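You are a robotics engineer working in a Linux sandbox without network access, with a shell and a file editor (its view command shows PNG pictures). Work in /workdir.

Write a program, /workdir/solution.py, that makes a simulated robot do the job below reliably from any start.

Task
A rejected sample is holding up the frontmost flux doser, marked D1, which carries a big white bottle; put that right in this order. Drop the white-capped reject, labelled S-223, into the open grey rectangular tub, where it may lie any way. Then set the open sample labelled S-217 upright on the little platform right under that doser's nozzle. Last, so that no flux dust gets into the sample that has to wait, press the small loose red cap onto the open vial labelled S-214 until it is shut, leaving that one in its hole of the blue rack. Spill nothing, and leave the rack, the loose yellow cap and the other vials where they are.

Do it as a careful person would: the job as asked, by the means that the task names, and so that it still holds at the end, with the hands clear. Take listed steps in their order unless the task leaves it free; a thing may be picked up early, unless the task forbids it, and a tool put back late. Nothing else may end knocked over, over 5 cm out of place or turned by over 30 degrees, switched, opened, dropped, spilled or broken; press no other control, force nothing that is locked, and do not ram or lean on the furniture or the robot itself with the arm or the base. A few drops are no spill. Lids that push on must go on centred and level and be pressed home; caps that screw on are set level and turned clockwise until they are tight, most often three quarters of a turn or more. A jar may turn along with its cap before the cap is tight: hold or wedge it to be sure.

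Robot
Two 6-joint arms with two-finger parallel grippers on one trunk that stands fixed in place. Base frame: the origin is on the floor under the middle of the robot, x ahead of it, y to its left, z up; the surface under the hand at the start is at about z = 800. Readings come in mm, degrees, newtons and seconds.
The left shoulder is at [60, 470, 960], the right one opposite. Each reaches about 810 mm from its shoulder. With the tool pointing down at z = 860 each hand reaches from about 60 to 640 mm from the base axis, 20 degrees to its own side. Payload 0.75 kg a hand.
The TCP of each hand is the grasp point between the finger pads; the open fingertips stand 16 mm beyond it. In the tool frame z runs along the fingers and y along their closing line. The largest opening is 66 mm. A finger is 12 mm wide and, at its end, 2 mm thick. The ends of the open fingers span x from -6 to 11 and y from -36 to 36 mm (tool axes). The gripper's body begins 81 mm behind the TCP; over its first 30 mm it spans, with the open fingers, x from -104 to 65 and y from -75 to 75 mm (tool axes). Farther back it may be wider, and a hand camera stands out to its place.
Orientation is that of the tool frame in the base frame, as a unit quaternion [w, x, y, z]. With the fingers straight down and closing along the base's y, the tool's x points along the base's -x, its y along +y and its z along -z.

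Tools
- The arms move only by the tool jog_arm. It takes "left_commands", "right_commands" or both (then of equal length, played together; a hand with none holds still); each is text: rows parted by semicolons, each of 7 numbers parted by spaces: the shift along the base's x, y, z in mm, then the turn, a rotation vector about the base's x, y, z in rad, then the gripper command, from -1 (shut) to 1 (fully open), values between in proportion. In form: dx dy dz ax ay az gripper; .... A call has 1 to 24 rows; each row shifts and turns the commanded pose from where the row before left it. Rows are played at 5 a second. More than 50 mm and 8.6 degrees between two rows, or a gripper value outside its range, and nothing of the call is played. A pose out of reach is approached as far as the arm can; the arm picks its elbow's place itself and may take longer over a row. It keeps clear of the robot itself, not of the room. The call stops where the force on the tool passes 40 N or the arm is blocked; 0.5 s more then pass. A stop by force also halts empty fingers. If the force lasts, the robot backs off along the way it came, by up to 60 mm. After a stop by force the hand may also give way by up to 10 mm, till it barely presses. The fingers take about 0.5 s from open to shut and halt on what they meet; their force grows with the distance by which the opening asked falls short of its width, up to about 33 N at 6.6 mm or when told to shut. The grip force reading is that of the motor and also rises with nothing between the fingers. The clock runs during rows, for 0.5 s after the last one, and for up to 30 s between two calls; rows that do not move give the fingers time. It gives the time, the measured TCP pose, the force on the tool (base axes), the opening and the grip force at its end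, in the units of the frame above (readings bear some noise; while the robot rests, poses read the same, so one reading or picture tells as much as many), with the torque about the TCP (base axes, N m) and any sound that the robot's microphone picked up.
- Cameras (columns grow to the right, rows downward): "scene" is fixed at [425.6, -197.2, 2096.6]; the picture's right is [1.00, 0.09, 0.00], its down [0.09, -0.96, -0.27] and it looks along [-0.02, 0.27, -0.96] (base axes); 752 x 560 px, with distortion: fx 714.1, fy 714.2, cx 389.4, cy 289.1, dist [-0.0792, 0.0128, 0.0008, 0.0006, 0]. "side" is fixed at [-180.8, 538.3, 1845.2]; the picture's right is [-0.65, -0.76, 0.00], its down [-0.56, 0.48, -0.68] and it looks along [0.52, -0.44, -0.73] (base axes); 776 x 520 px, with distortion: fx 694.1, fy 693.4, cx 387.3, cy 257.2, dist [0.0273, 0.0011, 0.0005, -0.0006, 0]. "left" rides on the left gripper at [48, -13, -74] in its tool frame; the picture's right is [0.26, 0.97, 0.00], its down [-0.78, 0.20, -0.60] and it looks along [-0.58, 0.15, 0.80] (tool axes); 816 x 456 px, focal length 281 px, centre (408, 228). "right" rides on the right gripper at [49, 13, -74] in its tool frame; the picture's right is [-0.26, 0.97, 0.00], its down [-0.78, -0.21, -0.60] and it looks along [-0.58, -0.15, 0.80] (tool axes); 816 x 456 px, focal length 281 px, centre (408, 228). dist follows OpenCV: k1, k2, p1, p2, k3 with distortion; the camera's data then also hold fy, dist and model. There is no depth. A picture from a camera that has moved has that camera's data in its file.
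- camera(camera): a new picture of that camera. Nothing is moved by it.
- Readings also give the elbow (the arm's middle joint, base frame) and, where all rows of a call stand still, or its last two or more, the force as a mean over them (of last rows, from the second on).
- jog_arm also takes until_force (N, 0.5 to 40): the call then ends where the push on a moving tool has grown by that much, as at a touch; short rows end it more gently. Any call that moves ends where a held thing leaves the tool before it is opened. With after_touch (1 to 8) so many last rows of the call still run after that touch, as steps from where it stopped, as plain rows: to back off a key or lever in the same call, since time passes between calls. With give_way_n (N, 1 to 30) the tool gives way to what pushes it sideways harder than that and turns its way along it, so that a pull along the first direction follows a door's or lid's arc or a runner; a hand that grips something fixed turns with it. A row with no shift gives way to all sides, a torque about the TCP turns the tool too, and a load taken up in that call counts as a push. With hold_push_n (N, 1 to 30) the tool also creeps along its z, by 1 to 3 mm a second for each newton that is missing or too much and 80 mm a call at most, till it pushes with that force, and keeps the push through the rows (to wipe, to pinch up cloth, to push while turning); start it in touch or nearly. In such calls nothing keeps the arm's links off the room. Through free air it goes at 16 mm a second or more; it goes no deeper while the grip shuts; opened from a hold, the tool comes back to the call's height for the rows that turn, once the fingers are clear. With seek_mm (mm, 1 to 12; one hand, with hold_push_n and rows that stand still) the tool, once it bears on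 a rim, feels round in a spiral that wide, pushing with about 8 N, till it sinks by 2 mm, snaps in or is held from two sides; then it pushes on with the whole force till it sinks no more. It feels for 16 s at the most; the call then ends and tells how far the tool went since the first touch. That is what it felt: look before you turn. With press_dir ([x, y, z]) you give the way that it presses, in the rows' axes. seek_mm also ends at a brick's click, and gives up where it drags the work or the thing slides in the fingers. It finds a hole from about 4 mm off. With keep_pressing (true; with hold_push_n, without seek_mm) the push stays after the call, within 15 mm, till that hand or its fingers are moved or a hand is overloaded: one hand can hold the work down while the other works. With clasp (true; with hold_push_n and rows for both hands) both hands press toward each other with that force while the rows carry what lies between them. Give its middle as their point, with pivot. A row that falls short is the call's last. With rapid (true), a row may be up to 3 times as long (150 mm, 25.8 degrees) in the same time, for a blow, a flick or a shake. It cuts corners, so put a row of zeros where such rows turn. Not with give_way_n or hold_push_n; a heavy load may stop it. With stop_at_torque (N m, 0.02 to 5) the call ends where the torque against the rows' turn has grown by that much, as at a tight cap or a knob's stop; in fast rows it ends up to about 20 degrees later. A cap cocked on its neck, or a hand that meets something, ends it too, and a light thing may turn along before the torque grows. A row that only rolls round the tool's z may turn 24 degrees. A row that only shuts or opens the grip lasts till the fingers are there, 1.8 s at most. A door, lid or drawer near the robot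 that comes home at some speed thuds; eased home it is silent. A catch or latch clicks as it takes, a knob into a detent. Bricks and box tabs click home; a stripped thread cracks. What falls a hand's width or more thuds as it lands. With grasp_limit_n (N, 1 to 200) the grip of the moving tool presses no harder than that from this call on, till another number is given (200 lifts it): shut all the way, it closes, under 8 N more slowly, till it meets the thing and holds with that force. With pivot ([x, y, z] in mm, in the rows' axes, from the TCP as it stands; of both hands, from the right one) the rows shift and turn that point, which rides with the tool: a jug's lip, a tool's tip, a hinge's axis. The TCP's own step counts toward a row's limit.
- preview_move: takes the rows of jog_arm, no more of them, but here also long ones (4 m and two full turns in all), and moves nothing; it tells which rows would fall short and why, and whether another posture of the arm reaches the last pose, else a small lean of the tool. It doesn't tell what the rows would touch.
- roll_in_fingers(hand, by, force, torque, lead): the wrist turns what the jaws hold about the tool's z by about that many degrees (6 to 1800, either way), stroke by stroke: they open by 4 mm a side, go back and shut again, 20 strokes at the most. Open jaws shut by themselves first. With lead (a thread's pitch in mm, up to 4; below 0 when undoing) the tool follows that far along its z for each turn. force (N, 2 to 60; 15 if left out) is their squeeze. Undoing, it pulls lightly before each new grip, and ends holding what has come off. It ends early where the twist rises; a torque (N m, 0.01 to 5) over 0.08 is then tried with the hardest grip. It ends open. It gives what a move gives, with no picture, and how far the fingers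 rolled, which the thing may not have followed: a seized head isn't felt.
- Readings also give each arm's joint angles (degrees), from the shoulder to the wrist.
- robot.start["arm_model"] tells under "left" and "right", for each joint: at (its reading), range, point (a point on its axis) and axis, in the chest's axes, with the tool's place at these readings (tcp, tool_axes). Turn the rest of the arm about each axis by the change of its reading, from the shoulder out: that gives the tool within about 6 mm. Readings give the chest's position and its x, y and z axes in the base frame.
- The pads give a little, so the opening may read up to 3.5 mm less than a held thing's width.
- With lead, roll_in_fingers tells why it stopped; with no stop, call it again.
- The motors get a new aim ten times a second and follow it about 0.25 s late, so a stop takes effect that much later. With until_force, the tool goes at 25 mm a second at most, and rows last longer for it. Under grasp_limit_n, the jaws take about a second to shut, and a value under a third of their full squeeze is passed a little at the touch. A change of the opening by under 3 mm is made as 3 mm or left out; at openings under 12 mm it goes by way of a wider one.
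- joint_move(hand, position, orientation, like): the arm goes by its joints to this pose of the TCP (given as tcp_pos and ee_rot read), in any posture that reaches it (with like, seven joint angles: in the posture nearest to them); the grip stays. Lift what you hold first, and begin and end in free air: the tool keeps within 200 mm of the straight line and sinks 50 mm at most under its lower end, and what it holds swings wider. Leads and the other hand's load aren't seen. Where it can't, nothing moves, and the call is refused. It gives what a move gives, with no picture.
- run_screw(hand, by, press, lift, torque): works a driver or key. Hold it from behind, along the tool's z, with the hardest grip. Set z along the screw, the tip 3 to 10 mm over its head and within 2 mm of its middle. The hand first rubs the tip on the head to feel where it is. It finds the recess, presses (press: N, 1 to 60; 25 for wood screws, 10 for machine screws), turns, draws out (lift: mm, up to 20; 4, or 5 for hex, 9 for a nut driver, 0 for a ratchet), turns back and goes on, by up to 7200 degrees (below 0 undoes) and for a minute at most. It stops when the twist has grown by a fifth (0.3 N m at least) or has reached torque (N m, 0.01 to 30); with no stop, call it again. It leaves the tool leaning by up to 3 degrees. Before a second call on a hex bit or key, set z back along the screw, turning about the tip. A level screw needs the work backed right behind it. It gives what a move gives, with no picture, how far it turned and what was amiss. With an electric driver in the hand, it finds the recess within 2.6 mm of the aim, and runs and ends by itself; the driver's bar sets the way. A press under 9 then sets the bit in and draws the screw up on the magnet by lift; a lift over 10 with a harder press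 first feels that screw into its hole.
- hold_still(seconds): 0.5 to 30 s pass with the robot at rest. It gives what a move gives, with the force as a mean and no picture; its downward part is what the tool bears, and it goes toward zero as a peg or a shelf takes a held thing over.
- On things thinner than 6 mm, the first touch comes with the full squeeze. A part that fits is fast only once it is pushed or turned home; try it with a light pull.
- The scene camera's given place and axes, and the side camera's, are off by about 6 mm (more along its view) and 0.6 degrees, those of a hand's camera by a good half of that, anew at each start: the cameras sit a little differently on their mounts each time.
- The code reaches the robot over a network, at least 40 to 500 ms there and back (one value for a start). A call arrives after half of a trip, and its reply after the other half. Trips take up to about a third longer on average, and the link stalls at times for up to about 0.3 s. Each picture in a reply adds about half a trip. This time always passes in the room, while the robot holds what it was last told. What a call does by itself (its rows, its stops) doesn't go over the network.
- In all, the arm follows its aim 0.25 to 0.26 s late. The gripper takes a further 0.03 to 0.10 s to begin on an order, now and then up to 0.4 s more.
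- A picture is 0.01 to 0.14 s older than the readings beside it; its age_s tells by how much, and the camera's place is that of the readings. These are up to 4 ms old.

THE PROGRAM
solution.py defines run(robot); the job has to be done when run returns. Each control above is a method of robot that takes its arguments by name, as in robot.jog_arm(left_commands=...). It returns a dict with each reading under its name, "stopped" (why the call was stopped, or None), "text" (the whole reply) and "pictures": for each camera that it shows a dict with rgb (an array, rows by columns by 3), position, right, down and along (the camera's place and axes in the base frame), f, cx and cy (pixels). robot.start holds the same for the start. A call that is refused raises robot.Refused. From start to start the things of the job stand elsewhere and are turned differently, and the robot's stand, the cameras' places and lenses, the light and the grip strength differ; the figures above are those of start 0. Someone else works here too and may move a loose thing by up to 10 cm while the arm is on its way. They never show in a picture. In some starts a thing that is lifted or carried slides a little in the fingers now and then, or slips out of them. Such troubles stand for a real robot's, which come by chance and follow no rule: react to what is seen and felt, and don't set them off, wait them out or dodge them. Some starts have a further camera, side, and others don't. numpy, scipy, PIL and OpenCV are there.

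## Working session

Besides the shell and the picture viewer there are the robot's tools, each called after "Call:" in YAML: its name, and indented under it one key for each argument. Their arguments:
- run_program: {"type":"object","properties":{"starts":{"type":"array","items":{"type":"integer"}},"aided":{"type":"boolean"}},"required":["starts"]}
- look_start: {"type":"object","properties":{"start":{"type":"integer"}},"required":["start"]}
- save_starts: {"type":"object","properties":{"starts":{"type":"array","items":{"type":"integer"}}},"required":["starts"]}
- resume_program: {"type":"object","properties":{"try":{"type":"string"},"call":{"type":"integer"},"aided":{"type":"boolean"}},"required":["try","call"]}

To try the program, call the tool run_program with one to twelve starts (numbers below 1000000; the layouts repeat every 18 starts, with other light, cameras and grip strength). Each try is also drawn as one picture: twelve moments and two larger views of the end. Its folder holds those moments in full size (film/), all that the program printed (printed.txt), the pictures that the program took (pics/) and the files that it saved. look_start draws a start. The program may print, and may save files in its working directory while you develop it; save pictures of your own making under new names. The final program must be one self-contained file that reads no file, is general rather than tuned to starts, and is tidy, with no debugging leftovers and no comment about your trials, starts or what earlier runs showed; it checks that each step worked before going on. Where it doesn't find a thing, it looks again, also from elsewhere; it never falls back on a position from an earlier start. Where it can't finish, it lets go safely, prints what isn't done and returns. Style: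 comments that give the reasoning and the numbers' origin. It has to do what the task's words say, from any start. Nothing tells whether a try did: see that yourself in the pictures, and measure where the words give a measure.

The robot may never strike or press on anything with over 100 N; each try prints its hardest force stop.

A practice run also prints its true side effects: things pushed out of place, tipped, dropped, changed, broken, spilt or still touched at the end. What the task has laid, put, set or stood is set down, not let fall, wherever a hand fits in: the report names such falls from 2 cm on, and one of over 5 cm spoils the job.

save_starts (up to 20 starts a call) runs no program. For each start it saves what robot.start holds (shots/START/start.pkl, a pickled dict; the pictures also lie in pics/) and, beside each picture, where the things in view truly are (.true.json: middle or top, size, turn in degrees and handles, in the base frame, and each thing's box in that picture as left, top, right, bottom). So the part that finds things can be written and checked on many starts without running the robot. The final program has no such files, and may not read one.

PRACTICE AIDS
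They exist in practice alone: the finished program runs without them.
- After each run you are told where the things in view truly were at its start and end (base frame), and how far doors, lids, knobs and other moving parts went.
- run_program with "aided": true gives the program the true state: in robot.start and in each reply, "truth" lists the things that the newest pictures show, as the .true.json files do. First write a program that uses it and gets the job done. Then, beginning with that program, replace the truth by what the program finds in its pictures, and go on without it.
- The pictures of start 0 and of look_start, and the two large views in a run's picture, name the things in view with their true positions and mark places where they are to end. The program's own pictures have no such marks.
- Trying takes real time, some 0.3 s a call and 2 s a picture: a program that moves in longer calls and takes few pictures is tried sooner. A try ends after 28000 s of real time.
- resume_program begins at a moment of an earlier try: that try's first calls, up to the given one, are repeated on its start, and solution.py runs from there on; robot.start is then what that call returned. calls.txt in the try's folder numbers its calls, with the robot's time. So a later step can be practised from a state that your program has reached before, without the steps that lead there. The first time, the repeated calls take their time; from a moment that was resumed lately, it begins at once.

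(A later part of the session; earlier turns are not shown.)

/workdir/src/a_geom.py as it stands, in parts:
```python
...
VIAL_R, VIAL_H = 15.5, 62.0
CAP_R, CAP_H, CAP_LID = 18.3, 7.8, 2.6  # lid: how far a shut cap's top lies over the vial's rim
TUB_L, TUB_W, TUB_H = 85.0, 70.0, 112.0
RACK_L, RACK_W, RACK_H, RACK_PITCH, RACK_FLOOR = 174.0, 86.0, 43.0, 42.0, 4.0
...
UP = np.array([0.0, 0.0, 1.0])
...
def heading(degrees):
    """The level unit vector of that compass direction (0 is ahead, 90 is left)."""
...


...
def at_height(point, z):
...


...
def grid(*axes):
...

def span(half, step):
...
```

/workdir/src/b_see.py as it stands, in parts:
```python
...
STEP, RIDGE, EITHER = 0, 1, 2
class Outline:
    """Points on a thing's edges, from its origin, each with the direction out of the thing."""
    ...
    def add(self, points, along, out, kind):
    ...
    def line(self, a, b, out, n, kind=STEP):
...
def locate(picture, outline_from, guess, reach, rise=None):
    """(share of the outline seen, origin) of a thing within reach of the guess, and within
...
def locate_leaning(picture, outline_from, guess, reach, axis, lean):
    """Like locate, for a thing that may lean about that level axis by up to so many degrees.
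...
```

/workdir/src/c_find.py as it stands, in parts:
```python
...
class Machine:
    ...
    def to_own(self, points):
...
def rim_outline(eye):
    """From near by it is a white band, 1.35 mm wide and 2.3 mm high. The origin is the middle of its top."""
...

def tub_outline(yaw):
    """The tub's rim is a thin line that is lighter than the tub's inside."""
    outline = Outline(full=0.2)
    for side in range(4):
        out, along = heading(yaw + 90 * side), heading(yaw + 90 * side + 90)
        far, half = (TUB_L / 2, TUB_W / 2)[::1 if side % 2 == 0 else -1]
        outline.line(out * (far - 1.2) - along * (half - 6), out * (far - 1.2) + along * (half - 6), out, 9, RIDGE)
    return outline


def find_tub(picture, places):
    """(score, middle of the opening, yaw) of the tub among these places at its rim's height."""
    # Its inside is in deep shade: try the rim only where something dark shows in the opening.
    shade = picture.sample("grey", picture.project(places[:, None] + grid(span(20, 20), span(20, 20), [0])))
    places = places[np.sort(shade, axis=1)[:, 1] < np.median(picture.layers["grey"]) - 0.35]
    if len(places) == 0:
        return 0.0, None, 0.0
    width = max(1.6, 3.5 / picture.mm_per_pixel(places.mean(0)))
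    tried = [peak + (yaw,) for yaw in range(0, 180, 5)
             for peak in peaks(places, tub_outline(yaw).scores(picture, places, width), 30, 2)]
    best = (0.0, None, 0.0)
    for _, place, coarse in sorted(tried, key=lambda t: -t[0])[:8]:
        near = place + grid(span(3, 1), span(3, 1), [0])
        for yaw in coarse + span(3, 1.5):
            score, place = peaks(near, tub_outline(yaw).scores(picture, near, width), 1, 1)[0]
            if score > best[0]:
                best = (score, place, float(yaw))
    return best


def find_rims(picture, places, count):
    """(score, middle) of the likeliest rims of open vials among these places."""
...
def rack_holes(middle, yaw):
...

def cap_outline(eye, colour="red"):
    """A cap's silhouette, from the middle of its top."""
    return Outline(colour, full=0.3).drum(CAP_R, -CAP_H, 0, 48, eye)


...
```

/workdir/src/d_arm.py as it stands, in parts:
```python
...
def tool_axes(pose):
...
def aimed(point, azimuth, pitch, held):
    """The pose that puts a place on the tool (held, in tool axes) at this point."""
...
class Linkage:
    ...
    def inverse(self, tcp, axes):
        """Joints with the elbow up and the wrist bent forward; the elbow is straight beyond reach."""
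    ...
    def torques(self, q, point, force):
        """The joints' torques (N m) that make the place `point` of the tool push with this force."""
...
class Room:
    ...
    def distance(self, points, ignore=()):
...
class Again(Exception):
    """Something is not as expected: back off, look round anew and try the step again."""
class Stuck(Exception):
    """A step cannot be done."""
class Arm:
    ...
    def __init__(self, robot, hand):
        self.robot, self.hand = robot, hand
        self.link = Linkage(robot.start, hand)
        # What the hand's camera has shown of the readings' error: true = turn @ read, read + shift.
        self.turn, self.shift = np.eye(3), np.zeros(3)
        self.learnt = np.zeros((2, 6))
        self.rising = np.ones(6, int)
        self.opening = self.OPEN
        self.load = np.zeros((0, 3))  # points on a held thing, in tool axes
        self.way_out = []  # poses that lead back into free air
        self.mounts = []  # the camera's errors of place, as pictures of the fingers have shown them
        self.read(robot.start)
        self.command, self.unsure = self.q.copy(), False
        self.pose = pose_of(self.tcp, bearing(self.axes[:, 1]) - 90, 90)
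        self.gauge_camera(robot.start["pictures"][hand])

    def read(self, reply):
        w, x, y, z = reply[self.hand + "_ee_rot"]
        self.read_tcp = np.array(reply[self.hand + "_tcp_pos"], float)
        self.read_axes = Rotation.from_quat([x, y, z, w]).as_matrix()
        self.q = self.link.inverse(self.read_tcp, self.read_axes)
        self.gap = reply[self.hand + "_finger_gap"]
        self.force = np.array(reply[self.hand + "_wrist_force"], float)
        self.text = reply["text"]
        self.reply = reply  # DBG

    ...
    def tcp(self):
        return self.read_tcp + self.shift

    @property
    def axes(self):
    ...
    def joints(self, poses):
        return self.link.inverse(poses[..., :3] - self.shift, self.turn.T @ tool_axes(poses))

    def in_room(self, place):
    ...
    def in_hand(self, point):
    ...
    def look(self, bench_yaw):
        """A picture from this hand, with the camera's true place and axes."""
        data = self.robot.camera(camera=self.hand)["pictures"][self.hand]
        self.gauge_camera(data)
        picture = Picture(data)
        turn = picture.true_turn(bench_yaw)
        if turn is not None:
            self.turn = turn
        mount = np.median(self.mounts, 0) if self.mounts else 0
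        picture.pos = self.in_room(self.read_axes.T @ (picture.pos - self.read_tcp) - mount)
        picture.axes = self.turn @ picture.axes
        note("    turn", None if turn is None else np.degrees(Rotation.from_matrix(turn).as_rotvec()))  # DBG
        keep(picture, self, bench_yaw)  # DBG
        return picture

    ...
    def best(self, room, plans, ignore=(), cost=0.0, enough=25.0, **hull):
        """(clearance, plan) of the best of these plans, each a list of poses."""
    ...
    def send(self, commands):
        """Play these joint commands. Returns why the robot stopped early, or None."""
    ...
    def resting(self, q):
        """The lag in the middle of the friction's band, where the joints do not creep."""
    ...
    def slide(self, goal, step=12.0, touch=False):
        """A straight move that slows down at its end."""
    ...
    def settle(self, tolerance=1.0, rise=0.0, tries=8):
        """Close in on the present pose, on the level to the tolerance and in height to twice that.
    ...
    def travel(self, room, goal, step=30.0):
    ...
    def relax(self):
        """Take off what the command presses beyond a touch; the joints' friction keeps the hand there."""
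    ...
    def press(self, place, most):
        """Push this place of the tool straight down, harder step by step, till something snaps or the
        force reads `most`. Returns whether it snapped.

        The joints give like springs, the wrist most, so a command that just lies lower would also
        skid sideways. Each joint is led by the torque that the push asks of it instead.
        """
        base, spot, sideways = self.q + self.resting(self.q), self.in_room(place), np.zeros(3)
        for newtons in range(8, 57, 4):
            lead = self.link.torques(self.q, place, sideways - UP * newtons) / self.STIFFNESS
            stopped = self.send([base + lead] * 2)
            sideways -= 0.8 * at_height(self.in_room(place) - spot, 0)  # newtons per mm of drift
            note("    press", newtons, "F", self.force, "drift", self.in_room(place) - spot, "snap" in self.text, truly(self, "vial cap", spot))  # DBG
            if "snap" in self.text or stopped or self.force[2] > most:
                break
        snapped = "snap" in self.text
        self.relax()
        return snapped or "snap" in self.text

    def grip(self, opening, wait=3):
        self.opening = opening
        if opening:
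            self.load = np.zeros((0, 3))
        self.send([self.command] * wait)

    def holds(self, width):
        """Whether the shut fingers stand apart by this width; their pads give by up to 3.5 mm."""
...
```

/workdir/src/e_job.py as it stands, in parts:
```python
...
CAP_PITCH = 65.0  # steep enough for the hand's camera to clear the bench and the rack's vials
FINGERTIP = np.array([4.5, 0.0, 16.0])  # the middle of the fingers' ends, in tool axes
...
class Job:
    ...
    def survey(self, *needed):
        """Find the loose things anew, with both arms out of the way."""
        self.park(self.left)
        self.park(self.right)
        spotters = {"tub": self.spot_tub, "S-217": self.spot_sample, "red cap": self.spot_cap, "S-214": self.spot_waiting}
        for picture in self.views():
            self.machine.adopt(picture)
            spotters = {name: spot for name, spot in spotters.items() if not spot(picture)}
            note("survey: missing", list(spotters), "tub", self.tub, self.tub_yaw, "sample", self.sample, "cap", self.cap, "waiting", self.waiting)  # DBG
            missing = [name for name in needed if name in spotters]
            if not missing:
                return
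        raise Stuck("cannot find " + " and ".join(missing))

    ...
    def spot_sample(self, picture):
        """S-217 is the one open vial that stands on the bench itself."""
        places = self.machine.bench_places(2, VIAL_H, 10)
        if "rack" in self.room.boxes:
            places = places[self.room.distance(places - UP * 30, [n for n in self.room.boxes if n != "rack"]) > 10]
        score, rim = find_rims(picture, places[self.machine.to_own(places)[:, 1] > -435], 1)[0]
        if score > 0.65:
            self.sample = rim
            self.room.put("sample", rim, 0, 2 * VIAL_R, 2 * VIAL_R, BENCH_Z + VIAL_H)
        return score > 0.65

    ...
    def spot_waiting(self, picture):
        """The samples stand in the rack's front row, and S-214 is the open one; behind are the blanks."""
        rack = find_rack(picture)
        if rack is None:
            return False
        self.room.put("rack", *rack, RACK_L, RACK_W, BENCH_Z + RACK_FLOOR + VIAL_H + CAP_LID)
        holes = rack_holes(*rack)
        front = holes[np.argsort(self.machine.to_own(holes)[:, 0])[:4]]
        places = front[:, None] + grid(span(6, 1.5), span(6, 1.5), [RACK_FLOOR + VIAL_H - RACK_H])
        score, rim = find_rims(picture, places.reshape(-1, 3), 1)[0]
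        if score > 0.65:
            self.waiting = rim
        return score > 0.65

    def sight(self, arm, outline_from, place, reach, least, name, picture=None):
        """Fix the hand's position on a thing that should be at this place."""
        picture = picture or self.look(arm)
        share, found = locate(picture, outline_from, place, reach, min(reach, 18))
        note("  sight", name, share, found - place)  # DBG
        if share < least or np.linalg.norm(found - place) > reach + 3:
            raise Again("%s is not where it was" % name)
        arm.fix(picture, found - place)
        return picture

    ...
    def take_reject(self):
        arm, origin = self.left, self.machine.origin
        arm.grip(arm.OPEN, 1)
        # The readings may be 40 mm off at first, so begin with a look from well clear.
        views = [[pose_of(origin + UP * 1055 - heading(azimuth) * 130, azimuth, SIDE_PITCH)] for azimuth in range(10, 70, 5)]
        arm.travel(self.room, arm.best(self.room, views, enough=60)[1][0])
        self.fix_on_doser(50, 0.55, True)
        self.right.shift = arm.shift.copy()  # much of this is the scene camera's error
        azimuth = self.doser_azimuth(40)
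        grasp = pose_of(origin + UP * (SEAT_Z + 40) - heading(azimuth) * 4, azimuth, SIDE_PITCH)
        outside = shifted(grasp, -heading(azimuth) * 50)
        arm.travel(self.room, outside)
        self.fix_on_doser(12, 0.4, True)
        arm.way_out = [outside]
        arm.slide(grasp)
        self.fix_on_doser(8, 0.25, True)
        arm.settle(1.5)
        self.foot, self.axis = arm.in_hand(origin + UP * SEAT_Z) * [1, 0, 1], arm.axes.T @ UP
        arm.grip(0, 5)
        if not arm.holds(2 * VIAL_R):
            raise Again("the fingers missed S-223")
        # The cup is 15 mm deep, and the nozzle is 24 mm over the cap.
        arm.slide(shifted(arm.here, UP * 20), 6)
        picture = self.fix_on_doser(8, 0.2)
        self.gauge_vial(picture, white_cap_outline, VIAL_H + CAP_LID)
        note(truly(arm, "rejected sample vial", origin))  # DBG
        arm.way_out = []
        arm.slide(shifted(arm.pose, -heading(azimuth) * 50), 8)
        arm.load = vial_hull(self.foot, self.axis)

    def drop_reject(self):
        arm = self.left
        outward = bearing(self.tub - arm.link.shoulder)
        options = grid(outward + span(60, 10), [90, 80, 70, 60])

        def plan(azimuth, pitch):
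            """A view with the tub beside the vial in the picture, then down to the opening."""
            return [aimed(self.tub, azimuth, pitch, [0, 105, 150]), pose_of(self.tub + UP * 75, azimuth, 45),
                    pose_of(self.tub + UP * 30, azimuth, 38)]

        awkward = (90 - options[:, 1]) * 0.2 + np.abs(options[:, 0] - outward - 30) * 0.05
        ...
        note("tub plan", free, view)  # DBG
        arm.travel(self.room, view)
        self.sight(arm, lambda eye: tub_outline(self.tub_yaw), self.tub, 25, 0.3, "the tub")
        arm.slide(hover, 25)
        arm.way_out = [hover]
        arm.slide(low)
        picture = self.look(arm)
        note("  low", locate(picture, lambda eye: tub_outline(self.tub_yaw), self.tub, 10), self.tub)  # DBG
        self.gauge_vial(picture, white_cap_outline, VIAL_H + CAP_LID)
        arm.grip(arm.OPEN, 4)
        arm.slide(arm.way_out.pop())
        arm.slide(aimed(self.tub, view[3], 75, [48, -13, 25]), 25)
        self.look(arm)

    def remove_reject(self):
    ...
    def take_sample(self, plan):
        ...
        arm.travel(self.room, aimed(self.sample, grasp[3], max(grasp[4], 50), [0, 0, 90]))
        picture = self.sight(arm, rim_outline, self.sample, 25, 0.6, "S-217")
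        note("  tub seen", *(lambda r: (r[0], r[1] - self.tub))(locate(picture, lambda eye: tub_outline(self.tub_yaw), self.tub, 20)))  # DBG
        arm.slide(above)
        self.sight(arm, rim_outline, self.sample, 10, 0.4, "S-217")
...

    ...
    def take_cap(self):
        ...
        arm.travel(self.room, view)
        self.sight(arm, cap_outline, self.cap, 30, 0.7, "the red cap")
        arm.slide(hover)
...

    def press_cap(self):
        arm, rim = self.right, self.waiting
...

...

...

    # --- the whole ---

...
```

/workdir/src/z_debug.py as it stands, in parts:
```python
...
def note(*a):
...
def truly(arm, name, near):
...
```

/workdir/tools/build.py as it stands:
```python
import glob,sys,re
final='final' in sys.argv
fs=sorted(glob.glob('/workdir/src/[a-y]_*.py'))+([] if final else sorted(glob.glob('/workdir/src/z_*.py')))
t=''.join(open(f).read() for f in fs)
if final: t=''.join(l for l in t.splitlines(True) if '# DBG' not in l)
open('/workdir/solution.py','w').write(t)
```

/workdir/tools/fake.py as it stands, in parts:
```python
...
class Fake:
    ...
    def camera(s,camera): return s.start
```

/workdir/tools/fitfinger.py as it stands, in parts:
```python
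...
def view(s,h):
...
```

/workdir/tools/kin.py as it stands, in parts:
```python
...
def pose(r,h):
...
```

```bash
cd /workdir && mv src/z_probe.py old/z_probe_tip.py && python3 - <<'E'
s=open('src/d_arm.py').read()
s=s.replace('''        # What the hand's camera has shown of the readings' error: true = turn @ read, read + shift.
''','''        # What the hand's camera has shown of the readings' error: a shift of the wrist, and a turn about it.
''')
s=s.replace('''        return self.read_tcp + self.shift
''','''        return self.read_tcp + self.shift + (self.axes - self.read_axes)[:, 2] * self.link.hand
''')
s=s.replace('''        return self.link.inverse(poses[..., :3] - self.shift, self.turn.T @ tool_axes(poses))
''','''        axes = tool_axes(poses)
        read_axes = self.turn.T @ axes
        return self.link.inverse(poses[..., :3] - self.shift - (axes - read_axes)[..., 2] * self.link.hand, read_axes)
''')
s=s.replace('''        if turn is not None:
            self.turn = turn
''','''        if turn is not None:
            before, self.turn = self.tcp, turn
            self.shift = self.shift + before - self.tcp  # the turn alone tells nothing of the TCP's place
''')
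s=s.replace('''        self.text = reply["text"]
''','''        self.snapped |= "heard:" in reply["text"] and "snap" in reply["text"]
''')
s=s.replace('''        self.read(robot.start)
''','''        self.snapped = False
        self.read(robot.start)
''')
s=s.replace('''        data = self.robot.camera(camera=self.hand)["pictures"][self.hand]
''','''        data = self.robot.camera(camera=self.hand)["pictures"][self.hand]
''')
a=s.index('        base, spot, sideways ='); b=s.index('    def grip(')
s=s[:a]+'''        base, spot, sideways = self.q + self.resting(self.q), self.in_room(place), np.zeros(3)
        for newtons in range(10, 57, 4):
            lead = self.link.torques(self.q, place, sideways - UP * newtons) / self.STIFFNESS
            stopped = self.send([base + lead] * 2)
            sideways -= 0.8 * at_height(self.in_room(place) - spot, 0)  # newtons per mm of drift
            note("    press", newtons, "F", self.force, "drift", self.in_room(place) - spot, self.snapped, truly(self, "vial cap", spot))  # DBG
            if self.snapped or stopped or self.force[2] > most:
                break
        self.relax()

'''+s[b:]
s=s.replace("        force reads `most`. Returns whether it snapped.\n","        force reads `most`.\n")
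open('src/d_arm.py','w').write(s)

s=open('src/c_find.py').read()
s=s.replace('def tub_outline(yaw):\n    """The tub\'s rim is a thin line','def far_tub_outline(yaw):\n    """From afar the tub\'s rim is a thin line').replace('tub_outline(yaw).scores','far_tub_outline(yaw).scores')
s=s.replace('''def find_tub(''','''def tub_outline(eye, yaw):
    """From near by: the rim's inner edge, where the shade begins, and the silhouette. The wall is 3 mm thick."""
    outline = Outline(full=0.2)
    for side in range(4):
        out, along = heading(yaw + 90 * side), heading(yaw + 90 * side + 90)
        far, half = (TUB_L / 2, TUB_W / 2)[::1 if side % 2 == 0 else -1]
        end = along * (half - 7)
        outline.line(out * (far - 3) - end, out * (far - 3) + end, -out, 9)
        edge = out * far - UP * TUB_H * (eye @ out > far)
        outline.line(edge - end, edge + end, out, 7, EITHER)
    return outline


def find_tub(''')
s=s.replace('''def cap_outline(''','''def rims_outline(eye, middles):
    """Several rims at once, from the first one's middle."""
    outline = Outline(full=0.25)
    for middle in middles - middles[0]:
        ring = rim_outline(eye - middle)
        outline.add(ring.points + middle, ring.along, ring.out, STEP)
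    return outline


def cap_outline(''')
open('src/c_find.py','w').write(s)

s=open('src/e_job.py').read()
s=s.replace('''        if "rack" in self.room.boxes:
            places = places[self.room.distance(places - UP * 30, [n for n in self.room.boxes if n != "rack"]) > 10]
        score, rim = find_rims(picture, places[self.machine.to_own(places)[:, 1] > -435], 1)[0]
''','''        score, rim = find_rims(picture, places[self.room.distance(places - UP * 30, ["sample"]) > 8], 1)[0]
''')
s=s.replace('''{"tub": self.spot_tub, "S-217": self.spot_sample, "red cap": self.spot_cap, "S-214": self.spot_waiting}''','''{"tub": self.spot_tub, "S-214": self.spot_waiting, "S-217": self.spot_sample, "red cap": self.spot_cap}''')
a=s.index('        holes = rack_holes(*rack)'); b=s.index('    def sight(')
s=s[:a]+'''        places = rack_holes(*rack)[:, None] + grid(span(6, 1.5), span(6, 1.5), [RACK_FLOOR + VIAL_H - RACK_H])
        rims = [rim for score, rim in find_rims(picture, places.reshape(-1, 3), 6) if score > 0.65]
        rims.sort(key=lambda rim: self.machine.to_own(rim)[0])
        if not rims or self.machine.to_own(rims[0])[0] > self.machine.to_own(rack[0])[0]:
            return False
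        self.waiting, self.rims = rims[0], np.array(rims)
        return True

'''+s[b:]
s=s.replace('''        self.right.shift = arm.shift.copy()  # much of this is the scene camera's error
''','')
s=s.replace("[0, 105, 150]","[0, 85, 95]")
s=s.replace('''        self.sight(arm, lambda eye: tub_outline(self.tub_yaw), self.tub, 25, 0.3, "the tub")
''','''        self.sight(arm, lambda eye: tub_outline(eye, self.tub_yaw), self.tub, 25, 0.55, "the tub")
''')
s=s.replace('''        note("  low", locate(picture, lambda eye: tub_outline(self.tub_yaw), self.tub, 10), self.tub)  # DBG
''','''        note("  low", *(lambda r: (r[0], r[1] - self.tub))(locate(picture, lambda eye: tub_outline(eye, self.tub_yaw), self.tub, 10)), truly(arm, "rejected sample vial", self.tub), truly(arm, "reject tub", self.tub))  # DBG
''')
s=s.replace('''        arm.slide(aimed(self.tub, view[3], 75, [48, -13, 25]), 25)
        self.look(arm)
''','')
s=s.replace('''        picture = self.sight(arm, rim_outline, self.sample, 25, 0.6, "S-217")
        note("  tub seen", *(lambda r: (r[0], r[1] - self.tub))(locate(picture, lambda eye: tub_outline(self.tub_yaw), self.tub, 20)))  # DBG
''','''        self.sight(arm, rim_outline, self.sample, 22, 0.6, "S-217")
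''')
s=s.replace('''self.sight(arm, cap_outline, self.cap, 30, 0.7, "the red cap")''','''self.sight(arm, cap_outline, self.cap, 22, 0.7, "the red cap")''')
a=s.index('    def press_cap('); b=s.index('    # --- the whole ---')
s=s[:a]+'''    def rack_azimuth(self, pitch):
        """Diagonally to the rack's rows the fingers pass between the neighbouring vials."""
        options = self.machine.yaw + np.array([45, 35, 55, 25, 0, -45, 90])
        plans = [[aimed(self.waiting + UP * up, azimuth, pitch, FINGERTIP) for up in (55, -5)] for azimuth in options]
        free, plan = self.right.best(self.room, plans, ["rack"], np.arange(len(options)) * 2, gap=46)
        note("rack plan", free, plan[1])  # DBG
        if free < 5:
            raise Stuck("S-214 is out of reach")
        return plan[0, 3]

    def fix_on_rack(self):
        """One rim could be taken for its neighbour, 42 mm on, but the pattern of them all cannot."""
        arm = self.right
        arm.travel(self.room, aimed(self.waiting + UP * 85, self.rack_azimuth(CAP_PITCH), CAP_PITCH, FINGERTIP))
        self.sight(arm, lambda eye: rims_outline(eye, self.rims), self.waiting, 50, 0.6, "the rack")

    def lay_cap_on(self):
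        arm, rim = self.right, self.waiting
        pitch = np.degrees(np.arctan2(-self.cap_axis[2], -self.cap_axis[0]))
        azimuth = self.rack_azimuth(pitch)

        def over_rim(height):
            return aimed(rim + UP * (CAP_H + height), azimuth, pitch, self.cap_top)

        arm.travel(self.room, over_rim(45))
        self.sight(arm, rim_outline, rim, 18, 0.6, "S-214")
        arm.way_out = [arm.pose]
        arm.slide(over_rim(25), 6)
        picture = self.sight(arm, rim_outline, rim, 6, 0.4, "S-214")
        share, top, turn = locate_leaning(picture, cap_outline, arm.in_room(self.cap_top), 6, arm.axes[:, 1], 10)
        note("  cap gauge", share, arm.in_hand(top) - self.cap_top, np.degrees(Rotation.from_matrix(turn).as_rotvec()), truly(arm, "vial cap", rim))  # DBG
        if share > 0.6:
            self.cap_top += (arm.in_hand(top) - self.cap_top) * [0.5, 1, 0.5]
        arm.slide(over_rim(4), 6)
        arm.settle(0.8, 4)
        note(" settled", truly(arm, "vial cap", rim), truly(arm, "sample vial", rim))  # DBG
        arm.slide(over_rim(-4), 3, touch=True)
        note(" down", truly(arm, "vial cap", rim), truly(arm, "sample vial", rim))  # DBG
        arm.relax()
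        arm.grip(44, 4)
        arm.slide(over_rim(25))

    def press_cap(self):
        arm, top = self.right, self.waiting + UP * (CAP_LID + 1)
        azimuth, pitch = arm.pose[3:]
        corner = np.array([8.3, 0, 16])
        for most in (30, 36, 36):
            share, seen = locate(self.look(arm), cap_outline, top, 12)
            note("  cap lies", share, seen - top, truly(arm, "vial cap", top))  # DBG
            if share < 0.5:
                raise Again("the cap is not on S-214")
            if arm.snapped:
                return
            arm.grip(0, 3)
            arm.slide(aimed(seen + UP * 5, azimuth, pitch, corner), 6)
            arm.settle(1.2, 4)
            arm.slide(aimed(seen - UP * 3, azimuth, pitch, corner), 3, touch=True)
            arm.press(corner, most)
            arm.slide(aimed(top + UP * 25, azimuth, pitch, corner))
            arm.grip(50, 3)
        raise Stuck("the cap does not snap on")

    def shut_waiting(self):
        if self.right.holds(2 * CAP_R):
            self.survey("S-214")
        else:
            self.survey("S-214", "red cap")
            self.fix_on_rack()
            self.take_cap()
        self.lay_cap_on()
        self.press_cap()

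'''+s[b:]
open('src/e_job.py','w').write(s)
E
python3 tools/build.py && python3 -c "import solution"
```

```text
(no output)
```

Call:
run_program:
  starts: [73,74,75,76,77,78,80,82]
  aided: true

```text
start 73: the program ran to its end; ended at 273 s after 109 calls; force stops 0; side effects: none; picture: runs/018_start73/film.png
truly, at the start (base frame, mm): rejected sample vial middle [706.0, 420.0, 1026.0], turned -90.0 degrees; reject tub middle [363.0, 189.0, 856.0], turned -55.0 degrees; sample vial middle [464.0, 293.0, 831.0], turned 20.0 degrees; first doser stand top [706.0, 420.0, 995.0], turned -90.0 degrees; sample vial middle [562.0, -72.0, 835.0], turned -90.0 degrees; front mixer clamp middle [471.0, 534.0, 1268.0], turned to 0.0 degrees (shut 0.0, open 155.0); front mixer cup middle [481.0, 533.0, 1206.0], turned to 0.0 degrees (shut 0.0, open 360.0); jar lid middle [576.0, -375.0, 859.0], turned -90.0 degrees; limestone jar middle [576.0, -375.0, 831.0], turned -90.0 degrees; jar lid middle [576.0, -290.0, 859.0], turned -90.0 degrees; vial cap middle [350.0, -200.0, 804.0], turned -90.0 degrees
truly, at the end (base frame, mm): rejected sample vial middle [365.0, 191.0, 820.0], turned -121.0 degrees; reject tub middle [356.0, 186.0, 856.0], turned -49.0 degrees; sample vial middle [707.0, 422.0, 1026.0], turned 31.0 degrees; first doser stand top [706.0, 420.0, 995.0], turned -90.0 degrees; sample vial middle [562.0, -73.0, 835.0], turned -89.0 degrees; front mixer cup middle [481.0, 533.0, 1206.0], turned to 0.0 degrees (shut 0.0, open 360.0); front mixer clamp middle [471.0, 534.0, 1268.0], turned to 0.0 degrees (shut 0.0, open 155.0); reset switch middle [521.0, 378.0, 860.0], turned to 60.0 degrees (shut 0.0, open 60.0)
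truly, parts that move: front mixer clamp turns from 0 (shut) to 155 (open) degrees: 0 at the start, 0 to 0 on the way, 0 at the end; front mixer cup turns from 0 (shut) to 360 (open) degrees: 0 at the start, 0 to 0 on the way, 0 at the end; reset switch turns from 0 (shut) to 60 (open) degrees: 60 at the start, 60 to 60 on the way, 60 at the end; main switch turns from 0 (shut) to 90 (open) degrees: 90 at the start, 90 to 90 on the way, 90 at the end; extraction switch turns from 0 (shut) to 60 (open) degrees: 60 at the start, 60 to 60 on the way, 60 at the end; doser dial turns from 0 (shut) to 135 (open) degrees: 0 at the start, 0 to 0 on the way, 0 at the end; grams dial turns from 0 (shut) to 100 (open) degrees: 0 at the start, 0 to 0 on the way, 0 at the end; dose button slides from 0 (shut) to 4 (open) mm: -0 at the start, -0 to -0 on the way, -0 at the end
Done.

start 74: the program ran to its end; ended at 206 s after 87 calls; force stops 0; side effects: sample tipped; picture: runs/018_start74/film.png
truly, at the start (base frame, mm): rejected sample vial middle [756.0, 470.0, 1026.0], turned -90.0 degrees; reject tub middle [424.0, 351.0, 856.0], turned 29.0 degrees; sample vial middle [428.0, 266.0, 831.0], turned -106.0 degrees; first doser stand top [756.0, 470.0, 995.0], turned -90.0 degrees; sample vial middle [470.0, -22.0, 835.0], turned -90.0 degrees; front mixer clamp middle [521.0, 584.0, 1268.0], turned to 0.0 degrees (shut 0.0, open 155.0); jar lid middle [484.0, -325.0, 859.0], turned -90.0 degrees; front mixer cup middle [531.0, 583.0, 1206.0], turned to 0.0 degrees (shut 0.0, open 360.0); sponge middle [499.0, -500.0, 816.0]; limestone jar middle [484.0, -325.0, 831.0], turned -90.0 degrees; jar lid middle [484.0, -240.0, 859.0], turned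 -90.0 degrees; sample spoon middle [519.0, -415.0, 807.0], turned 0.0 degrees; iron ore jar middle [484.0, -240.0, 831.0], turned -90.0 degrees
truly, at the end (base frame, mm): rejected sample vial middle [419.0, 343.0, 835.0], turned -82.0 degrees; reject tub middle [424.0, 351.0, 856.0], turned 29.0 degrees; sample vial middle [939.0, 426.0, 815.0], turned -64.0 degrees; first doser stand top [756.0, 470.0, 995.0], turned -90.0 degrees; sample vial middle [471.0, -20.0, 835.0], turned -89.0 degrees; front mixer cup middle [531.0, 583.0, 1206.0], turned to 0.0 degrees (shut 0.0, open 360.0); front mixer clamp middle [521.0, 584.0, 1268.0], turned to 0.0 degrees (shut 0.0, open 155.0); vial cap middle [419.0, 343.0, 865.0], turned -82.0 degrees; jar lid middle [484.0, -325.0, 859.0], turned -90.0 degrees; sponge middle [499.0, -500.0, 816.0]; limestone jar middle [484.0, -325.0, 831.0], turned -90.0 degrees
truly, parts that move: front mixer clamp turns from 0 (shut) to 155 (open) degrees: 0 at the start, 0 to 0 on the way, 0 at the end; front mixer cup turns from 0 (shut) to 360 (open) degrees: 0 at the start, 0 to 0 on the way, 0 at the end; main switch turns from 0 (shut) to 90 (open) degrees: 90 at the start, 90 to 90 on the way, 90 at the end; reset switch turns from 0 (shut) to 60 (open) degrees: 60 at the start, 60 to 60 on the way, 60 at the end; extraction switch turns from 0 (shut) to 60 (open) degrees: 60 at the start, 60 to 60 on the way, 60 at the end; doser dial turns from 0 (shut) to 135 (open) degrees: 0 at the start, 0 to 0 on the way, 0 at the end; grams dial turns from 0 (shut) to 100 (open) degrees: 0 at the start, 0 to 0 on the way, 0 at the end; dose button slides from 0 (shut) to 4 (open) mm: -0 at the start, -0 to -0 on the way, -0 at the end
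Done.

start 75: the program ran to its end; ended at 227 s after 92 calls; force stops 1, the hardest at 40 N; side effects: none; picture: runs/018_start75/film.png
truly, at the start (base frame, mm): rejected sample vial middle [706.0, 220.0, 1026.0], turned -90.0 degrees; reject tub middle [350.0, -71.0, 856.0], turned -57.0 degrees; sample vial middle [401.0, 72.0, 831.0], turned -36.0 degrees; first doser stand top [706.0, 220.0, 995.0], turned -90.0 degrees; sample vial middle [546.0, -272.0, 835.0], turned -90.0 degrees; front mixer cup middle [481.0, 333.0, 1206.0], turned to 0.0 degrees (shut 0.0, open 360.0); front clamp shoe middle [471.0, 353.0, 1273.0], slid to -0.0 (shut 0.0, open 4.0); front mixer clamp middle [471.0, 334.0, 1268.0], turned to 0.0 degrees (shut 0.0, open 155.0); vial cap middle [350.0, -400.0, 804.0], turned -90.0 degrees; jar lid middle [560.0, -490.0, 859.0], turned -90.0 degrees; vial cap middle [546.0, -356.0, 865.0], turned -90.0 degrees; jar lid middle [560.0, -575.0, 859.0], turned -90.0 degrees; iron ore jar middle [560.0, -490.0, 831.0], turned -90.0 degrees; dosed sample vial middle [546.0, -356.0, 835.0], turned -90.0 degrees; limestone jar middle [560.0, -575.0, 831.0], turned -90.0 degrees; small vial rack middle [567.0, -335.0, 821.0], turned -90.0 degrees
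truly, at the end (base frame, mm): rejected sample vial middle [349.0, -61.0, 835.0], turned 169.0 degrees; reject tub middle [350.0, -71.0, 856.0], turned -57.0 degrees; sample vial middle [705.0, 220.0, 1026.0], turned 15.0 degrees; first doser stand top [706.0, 220.0, 995.0], turned -90.0 degrees; sample vial middle [547.0, -272.0, 835.0], turned -90.0 degrees; front clamp shoe middle [471.0, 353.0, 1273.0], slid to -0.0 (shut 0.0, open 4.0); front mixer cup middle [481.0, 333.0, 1206.0], turned to 0.0 degrees (shut 0.0, open 360.0); front mixer clamp middle [471.0, 334.0, 1268.0], turned to 0.0 degrees (shut 0.0, open 155.0); vial cap middle [350.0, -400.0, 804.0], turned -90.0 degrees; jar lid middle [560.0, -490.0, 859.0], turned -90.0 degrees; jar lid middle [560.0, -575.0, 859.0], turned -90.0 degrees
truly, parts that move: front mixer cup turns from 0 (shut) to 360 (open) degrees: 0 at the start, 0 to 0 on the way, 0 at the end; front clamp shoe slides from 0 (shut) to 4 (open) mm: -0 at the start, -0 to -0 on the way, -0 at the end; front mixer clamp turns from 0 (shut) to 155 (open) degrees: 0 at the start, 0 to 0 on the way, 0 at the end; reset switch turns from 0 (shut) to 60 (open) degrees: 60 at the start, 60 to 60 on the way, 60 at the end; main switch turns from 0 (shut) to 90 (open) degrees: 90 at the start, 90 to 90 on the way, 90 at the end; extraction switch turns from 0 (shut) to 60 (open) degrees: 60 at the start, 60 to 60 on the way, 60 at the end; doser dial turns from 0 (shut) to 135 (open) degrees: 0 at the start, 0 to 0 on the way, 0 at the end; grams dial turns from 0 (shut) to 100 (open) degrees: 0 at the start, 0 to 0 on the way, 0 at the end
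Done.

start 76: the program ran to its end; ended at 219 s after 95 calls; force stops 0; side effects: none; picture: runs/018_start76/film.png
truly, at the start (base frame, mm): rejected sample vial middle [706.0, 270.0, 1026.0], turned -90.0 degrees; reject tub middle [444.0, -81.0, 856.0], turned -91.0 degrees; sample vial middle [354.0, 138.0, 831.0], turned -134.0 degrees; first doser stand top [706.0, 270.0, 995.0], turned -90.0 degrees; sample vial middle [473.0, -222.0, 835.0], turned -90.0 degrees; front mixer cup middle [481.0, 383.0, 1206.0], turned to 0.0 degrees (shut 0.0, open 360.0); front mixer clamp middle [471.0, 384.0, 1268.0], turned to 0.0 degrees (shut 0.0, open 155.0); jar lid middle [487.0, -440.0, 859.0], turned -90.0 degrees; jar lid middle [487.0, -525.0, 859.0], turned -90.0 degrees; vial cap middle [350.0, -350.0, 804.0], turned -90.0 degrees; vial cap middle [473.0, -306.0, 865.0], turned -90.0 degrees; iron ore jar middle [487.0, -440.0, 831.0], turned -90.0 degrees; limestone jar middle [487.0, -525.0, 831.0], turned -90.0 degrees; small vial rack middle [494.0, -285.0, 821.0], turned -90.0 degrees; reset switch middle [521.0, 228.0, 860.0], turned to 60.0 degrees (shut 0.0, open 60.0); blank vial middle [515.0, -264.0, 835.0], turned -90.0 degrees
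truly, at the end (base frame, mm): rejected sample vial middle [446.0, -72.0, 835.0], turned -167.0 degrees; reject tub middle [444.0, -81.0, 856.0], turned -91.0 degrees; sample vial middle [705.0, 269.0, 1026.0], turned -105.0 degrees; first doser stand top [706.0, 270.0, 995.0], turned -90.0 degrees; sample vial middle [473.0, -222.0, 835.0], turned -90.0 degrees; front mixer cup middle [481.0, 383.0, 1206.0], turned to 0.0 degrees (shut 0.0, open 360.0); front mixer clamp middle [471.0, 384.0, 1268.0], turned to 0.0 degrees (shut 0.0, open 155.0); jar lid middle [487.0, -525.0, 859.0], turned -90.0 degrees; jar lid middle [487.0, -440.0, 859.0], turned -90.0 degrees; vial cap middle [350.0, -350.0, 804.0], turned -90.0 degrees; limestone jar middle [487.0, -525.0, 831.0], turned -90.0 degrees; iron ore jar middle [487.0, -440.0, 831.0], turned -90.0 degrees; vial cap middle [473.0, -306.0, 865.0], turned -90.0 degrees
truly, parts that move: front mixer cup turns from 0 (shut) to 360 (open) degrees: 0 at the start, 0 to 0 on the way, 0 at the end; front mixer clamp turns from 0 (shut) to 155 (open) degrees: 0 at the start, 0 to 0 on the way, 0 at the end; reset switch turns from 0 (shut) to 60 (open) degrees: 60 at the start, 60 to 60 on the way, 60 at the end; bench scale tare button slides from 0 (shut) to 2 (open) mm: -0 at the start, -0 to -0 on the way, -0 at the end; main switch turns from 0 (shut) to 90 (open) degrees: 90 at the start, 90 to 90 on the way, 90 at the end; extraction switch turns from 0 (shut) to 60 (open) degrees: 60 at the start, 60 to 60 on the way, 60 at the end; doser dial turns from 0 (shut) to 135 (open) degrees: 0 at the start, 0 to 0 on the way, 0 at the end; grams dial turns from 0 (shut) to 100 (open) degrees: 0 at the start, 0 to 0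 on the way, 0 at the end
Done.

start 77: the program ran to its end; ended at 187 s after 90 calls; force stops 0; side effects: none; picture: runs/018_start77/film.png
truly, at the start (base frame, mm): rejected sample vial middle [706.0, 320.0, 1026.0], turned -90.0 degrees; reject tub middle [391.0, 117.0, 856.0], turned 144.0 degrees; sample vial middle [311.0, 208.0, 831.0], turned -127.0 degrees; first doser stand top [706.0, 320.0, 995.0], turned -90.0 degrees; sample vial middle [413.0, -172.0, 835.0], turned -90.0 degrees; front mixer cup middle [481.0, 433.0, 1206.0], turned to 0.0 degrees (shut 0.0, open 360.0); front mixer clamp middle [471.0, 434.0, 1268.0], turned to 0.0 degrees (shut 0.0, open 155.0); front clamp shoe middle [471.0, 453.0, 1273.0], slid to -0.0 (shut 0.0, open 4.0); jar lid middle [427.0, -475.0, 859.0], turned -90.0 degrees; jar lid middle [427.0, -390.0, 859.0], turned -90.0 degrees; limestone jar middle [427.0, -475.0, 831.0], turned -90.0 degrees; iron ore jar middle [427.0, -390.0, 831.0], turned -90.0 degrees; vial cap middle [413.0, -256.0, 865.0], turned -90.0 degrees; vial cap middle [350.0, -300.0, 804.0], turned -90.0 degrees; dosed sample vial middle [413.0, -256.0, 835.0], turned -90.0 degrees; sample spoon middle [462.0, -565.0, 807.0], turned 0.0 degrees
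truly, at the end (base frame, mm): rejected sample vial middle [377.0, 113.0, 835.0], turned -135.0 degrees; reject tub middle [391.0, 117.0, 856.0], turned 144.0 degrees; sample vial middle [703.0, 320.0, 1026.0], turned -113.0 degrees; first doser stand top [706.0, 320.0, 995.0], turned -90.0 degrees; sample vial middle [415.0, -172.0, 835.0], turned -90.0 degrees; front mixer cup middle [481.0, 433.0, 1206.0], turned to 0.0 degrees (shut 0.0, open 360.0); front clamp shoe middle [471.0, 453.0, 1273.0], slid to -0.0 (shut 0.0, open 4.0); front mixer clamp middle [471.0, 434.0, 1268.0], turned to 0.0 degrees (shut 0.0, open 155.0); jar lid middle [427.0, -475.0, 859.0], turned -90.0 degrees; jar lid middle [427.0, -390.0, 859.0], turned -90.0 degrees; limestone jar middle [427.0, -475.0, 831.0], turned -90.0 degrees; iron ore jar middle [427.0, -390.0, 831.0], turned -90.0 degrees; vial cap middle [413.0, -256.0, 865.0], turned -90.0 degrees; vial cap middle [350.0, -300.0, 804.0], turned -90.0 degrees; sponge middle [442.0, -650.0, 816.0]; sample spoon middle [462.0, -565.0, 807.0], turned 0.0 degrees
truly, parts that move: front mixer cup turns from 0 (shut) to 360 (open) degrees: 0 at the start, 0 to 0 on the way, 0 at the end; front mixer clamp turns from 0 (shut) to 155 (open) degrees: 0 at the start, 0 to 0 on the way, 0 at the end; front clamp shoe slides from 0 (shut) to 4 (open) mm: -0 at the start, -0 to -0 on the way, -0 at the end; main switch turns from 0 (shut) to 90 (open) degrees: 90 at the start, 90 to 90 on the way, 90 at the end; reset switch turns from 0 (shut) to 60 (open) degrees: 60 at the start, 60 to 60 on the way, 60 at the end; extraction switch turns from 0 (shut) to 60 (open) degrees: 60 at the start, 60 to 60 on the way, 60 at the end; doser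 dial turns from 0 (shut) to 135 (open) degrees: 0 at the start, 0 to 0 on the way, 0 at the end; grams dial turns from 0 (shut) to 100 (open) degrees: 0 at the start, 0 to 0 on the way, 0 at the end
Done.

start 78: the program ran to its end; ended at 198 s after 94 calls; force stops 0; side effects: sample tipped; sample was dropped, not set down; picture: runs/018_start78/film.png
truly, at the start (base frame, mm): rejected sample vial middle [706.0, 320.0, 1026.0], turned -90.0 degrees; reject tub middle [413.0, 68.0, 856.0], turned 31.0 degrees; sample vial middle [323.0, 181.0, 831.0], turned 127.0 degrees; first doser stand top [706.0, 320.0, 995.0], turned -90.0 degrees; sample vial middle [430.0, -172.0, 835.0], turned -90.0 degrees; front mixer cup middle [481.0, 433.0, 1206.0], turned to 0.0 degrees (shut 0.0, open 360.0); front mixer clamp middle [471.0, 434.0, 1268.0], turned to 0.0 degrees (shut 0.0, open 155.0); front clamp shoe middle [471.0, 453.0, 1273.0], slid to -0.0 (shut 0.0, open 4.0); jar lid middle [444.0, -475.0, 859.0], turned -90.0 degrees; jar lid middle [444.0, -390.0, 859.0], turned -90.0 degrees; limestone jar middle [444.0, -475.0, 831.0], turned -90.0 degrees; iron ore jar middle [444.0, -390.0, 831.0], turned -90.0 degrees; vial cap middle [430.0, -256.0, 865.0], turned -90.0 degrees; vial cap middle [350.0, -300.0, 804.0], turned -90.0 degrees; dosed sample vial middle [430.0, -256.0, 835.0], turned -90.0 degrees; sample spoon middle [479.0, -565.0, 807.0], turned 0.0 degrees
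truly, at the end (base frame, mm): rejected sample vial middle [408.0, 71.0, 835.0], turned 173.0 degrees; reject tub middle [413.0, 68.0, 856.0], turned 31.0 degrees; sample vial middle [855.0, 321.0, 815.0], turned 90.0 degrees; first doser stand top [706.0, 320.0, 995.0], turned -90.0 degrees; sample vial middle [430.0, -172.0, 835.0], turned -90.0 degrees; front mixer cup middle [481.0, 433.0, 1206.0], turned to 0.0 degrees (shut 0.0, open 360.0); front clamp shoe middle [471.0, 453.0, 1273.0], slid to -0.0 (shut 0.0, open 4.0); front mixer clamp middle [471.0, 434.0, 1268.0], turned to 0.0 degrees (shut 0.0, open 155.0); jar lid middle [444.0, -475.0, 859.0], turned -90.0 degrees; jar lid middle [444.0, -390.0, 859.0], turned -90.0 degrees; limestone jar middle [444.0, -475.0, 831.0], turned -90.0 degrees; iron ore jar middle [444.0, -390.0, 831.0], turned -90.0 degrees; vial cap middle [350.0, -300.0, 804.0], turned -90.0 degrees; vial cap middle [430.0, -256.0, 865.0], turned -90.0 degrees; sponge middle [459.0, -650.0, 816.0]; sample spoon middle [479.0, -565.0, 807.0], turned 0.0 degrees
truly, parts that move: front mixer cup turns from 0 (shut) to 360 (open) degrees: 0 at the start, 0 to 0 on the way, 0 at the end; front mixer clamp turns from 0 (shut) to 155 (open) degrees: 0 at the start, 0 to 0 on the way, 0 at the end; front clamp shoe slides from 0 (shut) to 4 (open) mm: -0 at the start, -0 to -0 on the way, -0 at the end; reset switch turns from 0 (shut) to 60 (open) degrees: 60 at the start, 60 to 60 on the way, 60 at the end; main switch turns from 0 (shut) to 90 (open) degrees: 90 at the start, 90 to 90 on the way, 90 at the end; extraction switch turns from 0 (shut) to 60 (open) degrees: 60 at the start, 60 to 60 on the way, 60 at the end; doser dial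 turns from 0 (shut) to 135 (open) degrees: 0 at the start, 0 to 0 on the way, 0 at the end; grams dial turns from 0 (shut) to 100 (open) degrees: 0 at the start, 0 to 0 on the way, 0 at the end
Done.

start 80: the program ran to its end; ended at 187 s after 88 calls; force stops 0; side effects: none; picture: runs/018_start80/film.png
truly, at the start (base frame, mm): rejected sample vial middle [706.0, 320.0, 1026.0], turned -90.0 degrees; reject tub middle [267.0, 64.0, 856.0], turned 127.0 degrees; sample vial middle [430.0, 193.0, 831.0], turned -99.0 degrees; first doser stand top [706.0, 320.0, 995.0], turned -90.0 degrees; sample vial middle [471.0, -172.0, 835.0], turned -90.0 degrees; front mixer cup middle [481.0, 433.0, 1206.0], turned to 0.0 degrees (shut 0.0, open 360.0); front mixer clamp middle [471.0, 434.0, 1268.0], turned to 0.0 degrees (shut 0.0, open 155.0); front clamp shoe middle [471.0, 453.0, 1273.0], slid to -0.0 (shut 0.0, open 4.0); jar lid middle [485.0, -475.0, 859.0], turned -90.0 degrees; jar lid middle [485.0, -390.0, 859.0], turned -90.0 degrees; limestone jar middle [485.0, -475.0, 831.0], turned -90.0 degrees; iron ore jar middle [485.0, -390.0, 831.0], turned -90.0 degrees; vial cap middle [350.0, -300.0, 804.0], turned -90.0 degrees; vial cap middle [471.0, -256.0, 865.0], turned -90.0 degrees; reset switch middle [521.0, 278.0, 860.0], turned to 60.0 degrees (shut 0.0, open 60.0); dosed sample vial middle [471.0, -256.0, 835.0], turned -90.0 degrees
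truly, at the end (base frame, mm): rejected sample vial middle [260.0, 62.0, 835.0], turned -148.0 degrees; reject tub middle [267.0, 64.0, 856.0], turned 127.0 degrees; sample vial middle [705.0, 319.0, 1026.0], turned -77.0 degrees; first doser stand top [706.0, 320.0, 995.0], turned -90.0 degrees; sample vial middle [471.0, -171.0, 835.0], turned -90.0 degrees; front mixer cup middle [481.0, 433.0, 1206.0], turned to 0.0 degrees (shut 0.0, open 360.0); front clamp shoe middle [471.0, 453.0, 1273.0], slid to -0.0 (shut 0.0, open 4.0); front mixer clamp middle [471.0, 434.0, 1268.0], turned to 0.0 degrees (shut 0.0, open 155.0); jar lid middle [485.0, -475.0, 859.0], turned -90.0 degrees; jar lid middle [485.0, -390.0, 859.0], turned -90.0 degrees; limestone jar middle [485.0, -475.0, 831.0], turned -90.0 degrees; vial cap middle [350.0, -300.0, 804.0], turned -90.0 degrees; iron ore jar middle [485.0, -390.0, 831.0], turned -90.0 degrees
truly, parts that move: front mixer cup turns from 0 (shut) to 360 (open) degrees: 0 at the start, 0 to 0 on the way, 0 at the end; front mixer clamp turns from 0 (shut) to 155 (open) degrees: 0 at the start, 0 to 0 on the way, 0 at the end; front clamp shoe slides from 0 (shut) to 4 (open) mm: -0 at the start, -0 to -0 on the way, -0 at the end; reset switch turns from 0 (shut) to 60 (open) degrees: 60 at the start, 60 to 60 on the way, 60 at the end; main switch turns from 0 (shut) to 90 (open) degrees: 90 at the start, 90 to 90 on the way, 90 at the end; extraction switch turns from 0 (shut) to 60 (open) degrees: 60 at the start, 60 to 60 on the way, 60 at the end; doser dial turns from 0 (shut) to 135 (open) degrees: 0 at the start, 0 to 0 on the way, 0 at the end; grams dial turns from 0 (shut) to 100 (open) degrees: 0 at the start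, 0 to 0 on the way, 0 at the end
Done.

start 82: the program ran to its end; ended at 188 s after 89 calls; force stops 0; side effects: none; picture: runs/018_start82/film.png
truly, at the start (base frame, mm): rejected sample vial middle [756.0, 370.0, 1026.0], turned -90.0 degrees; reject tub middle [406.0, 71.0, 856.0], turned 27.0 degrees; sample vial middle [382.0, 166.0, 831.0], turned 128.0 degrees; first doser stand top [756.0, 370.0, 995.0], turned -90.0 degrees; sample vial middle [480.0, -122.0, 835.0], turned -90.0 degrees; front mixer cup middle [532.0, 483.0, 1206.0], turned to 0.0 degrees (shut 0.0, open 360.0); front mixer clamp middle [521.0, 484.0, 1268.0], turned to 0.0 degrees (shut 0.0, open 155.0); front clamp shoe middle [521.0, 503.0, 1273.0], slid to -0.0 (shut 0.0, open 4.0); jar lid middle [494.0, -425.0, 859.0], turned -90.0 degrees; jar lid middle [494.0, -340.0, 859.0], turned -90.0 degrees; limestone jar middle [494.0, -425.0, 831.0], turned -90.0 degrees; iron ore jar middle [494.0, -340.0, 831.0], turned -90.0 degrees; sponge middle [509.0, -600.0, 816.0]; vial cap middle [400.0, -250.0, 804.0], turned -90.0 degrees; reset switch middle [571.0, 328.0, 860.0], turned to 60.0 degrees (shut 0.0, open 60.0); vial cap middle [480.0, -206.0, 865.0], turned -90.0 degrees
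truly, at the end (base frame, mm): rejected sample vial middle [404.0, 71.0, 835.0], turned -135.0 degrees; reject tub middle [406.0, 71.0, 856.0], turned 27.0 degrees; sample vial middle [754.0, 369.0, 1026.0], turned -122.0 degrees; first doser stand top [756.0, 370.0, 995.0], turned -90.0 degrees; sample vial middle [480.0, -121.0, 835.0], turned -90.0 degrees; front mixer cup middle [532.0, 483.0, 1206.0], turned to 0.0 degrees (shut 0.0, open 360.0); front clamp shoe middle [521.0, 503.0, 1273.0], slid to -0.0 (shut 0.0, open 4.0); front mixer clamp middle [521.0, 484.0, 1268.0], turned to 0.0 degrees (shut 0.0, open 155.0); jar lid middle [494.0, -425.0, 859.0], turned -90.0 degrees; limestone jar middle [494.0, -425.0, 831.0], turned -90.0 degrees; jar lid middle [494.0, -340.0, 859.0], turned -90.0 degrees; sponge middle [509.0, -600.0, 816.0]; iron ore jar middle [494.0, -340.0, 831.0], turned -90.0 degrees
truly, parts that move: front mixer cup turns from 0 (shut) to 360 (open) degrees: 0 at the start, 0 to 0 on the way, 0 at the end; front mixer clamp turns from 0 (shut) to 155 (open) degrees: 0 at the start, 0 to 0 on the way, 0 at the end; front clamp shoe slides from 0 (shut) to 4 (open) mm: -0 at the start, -0 to -0 on the way, -0 at the end; reset switch turns from 0 (shut) to 60 (open) degrees: 60 at the start, 60 to 60 on the way, 60 at the end; main switch turns from 0 (shut) to 90 (open) degrees: 90 at the start, 90 to 90 on the way, 90 at the end; extraction switch turns from 0 (shut) to 60 (open) degrees: 60 at the start, 60 to 60 on the way, 60 at the end; doser dial turns from 0 (shut) to 135 (open) degrees: 0 at the start, 0 to 0 on the way, 0 at the end; grams dial turns from 0 (shut) to 100 (open) degrees: 0 at the start, 0 to 0 on the way, 0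 at the end
Done.
```

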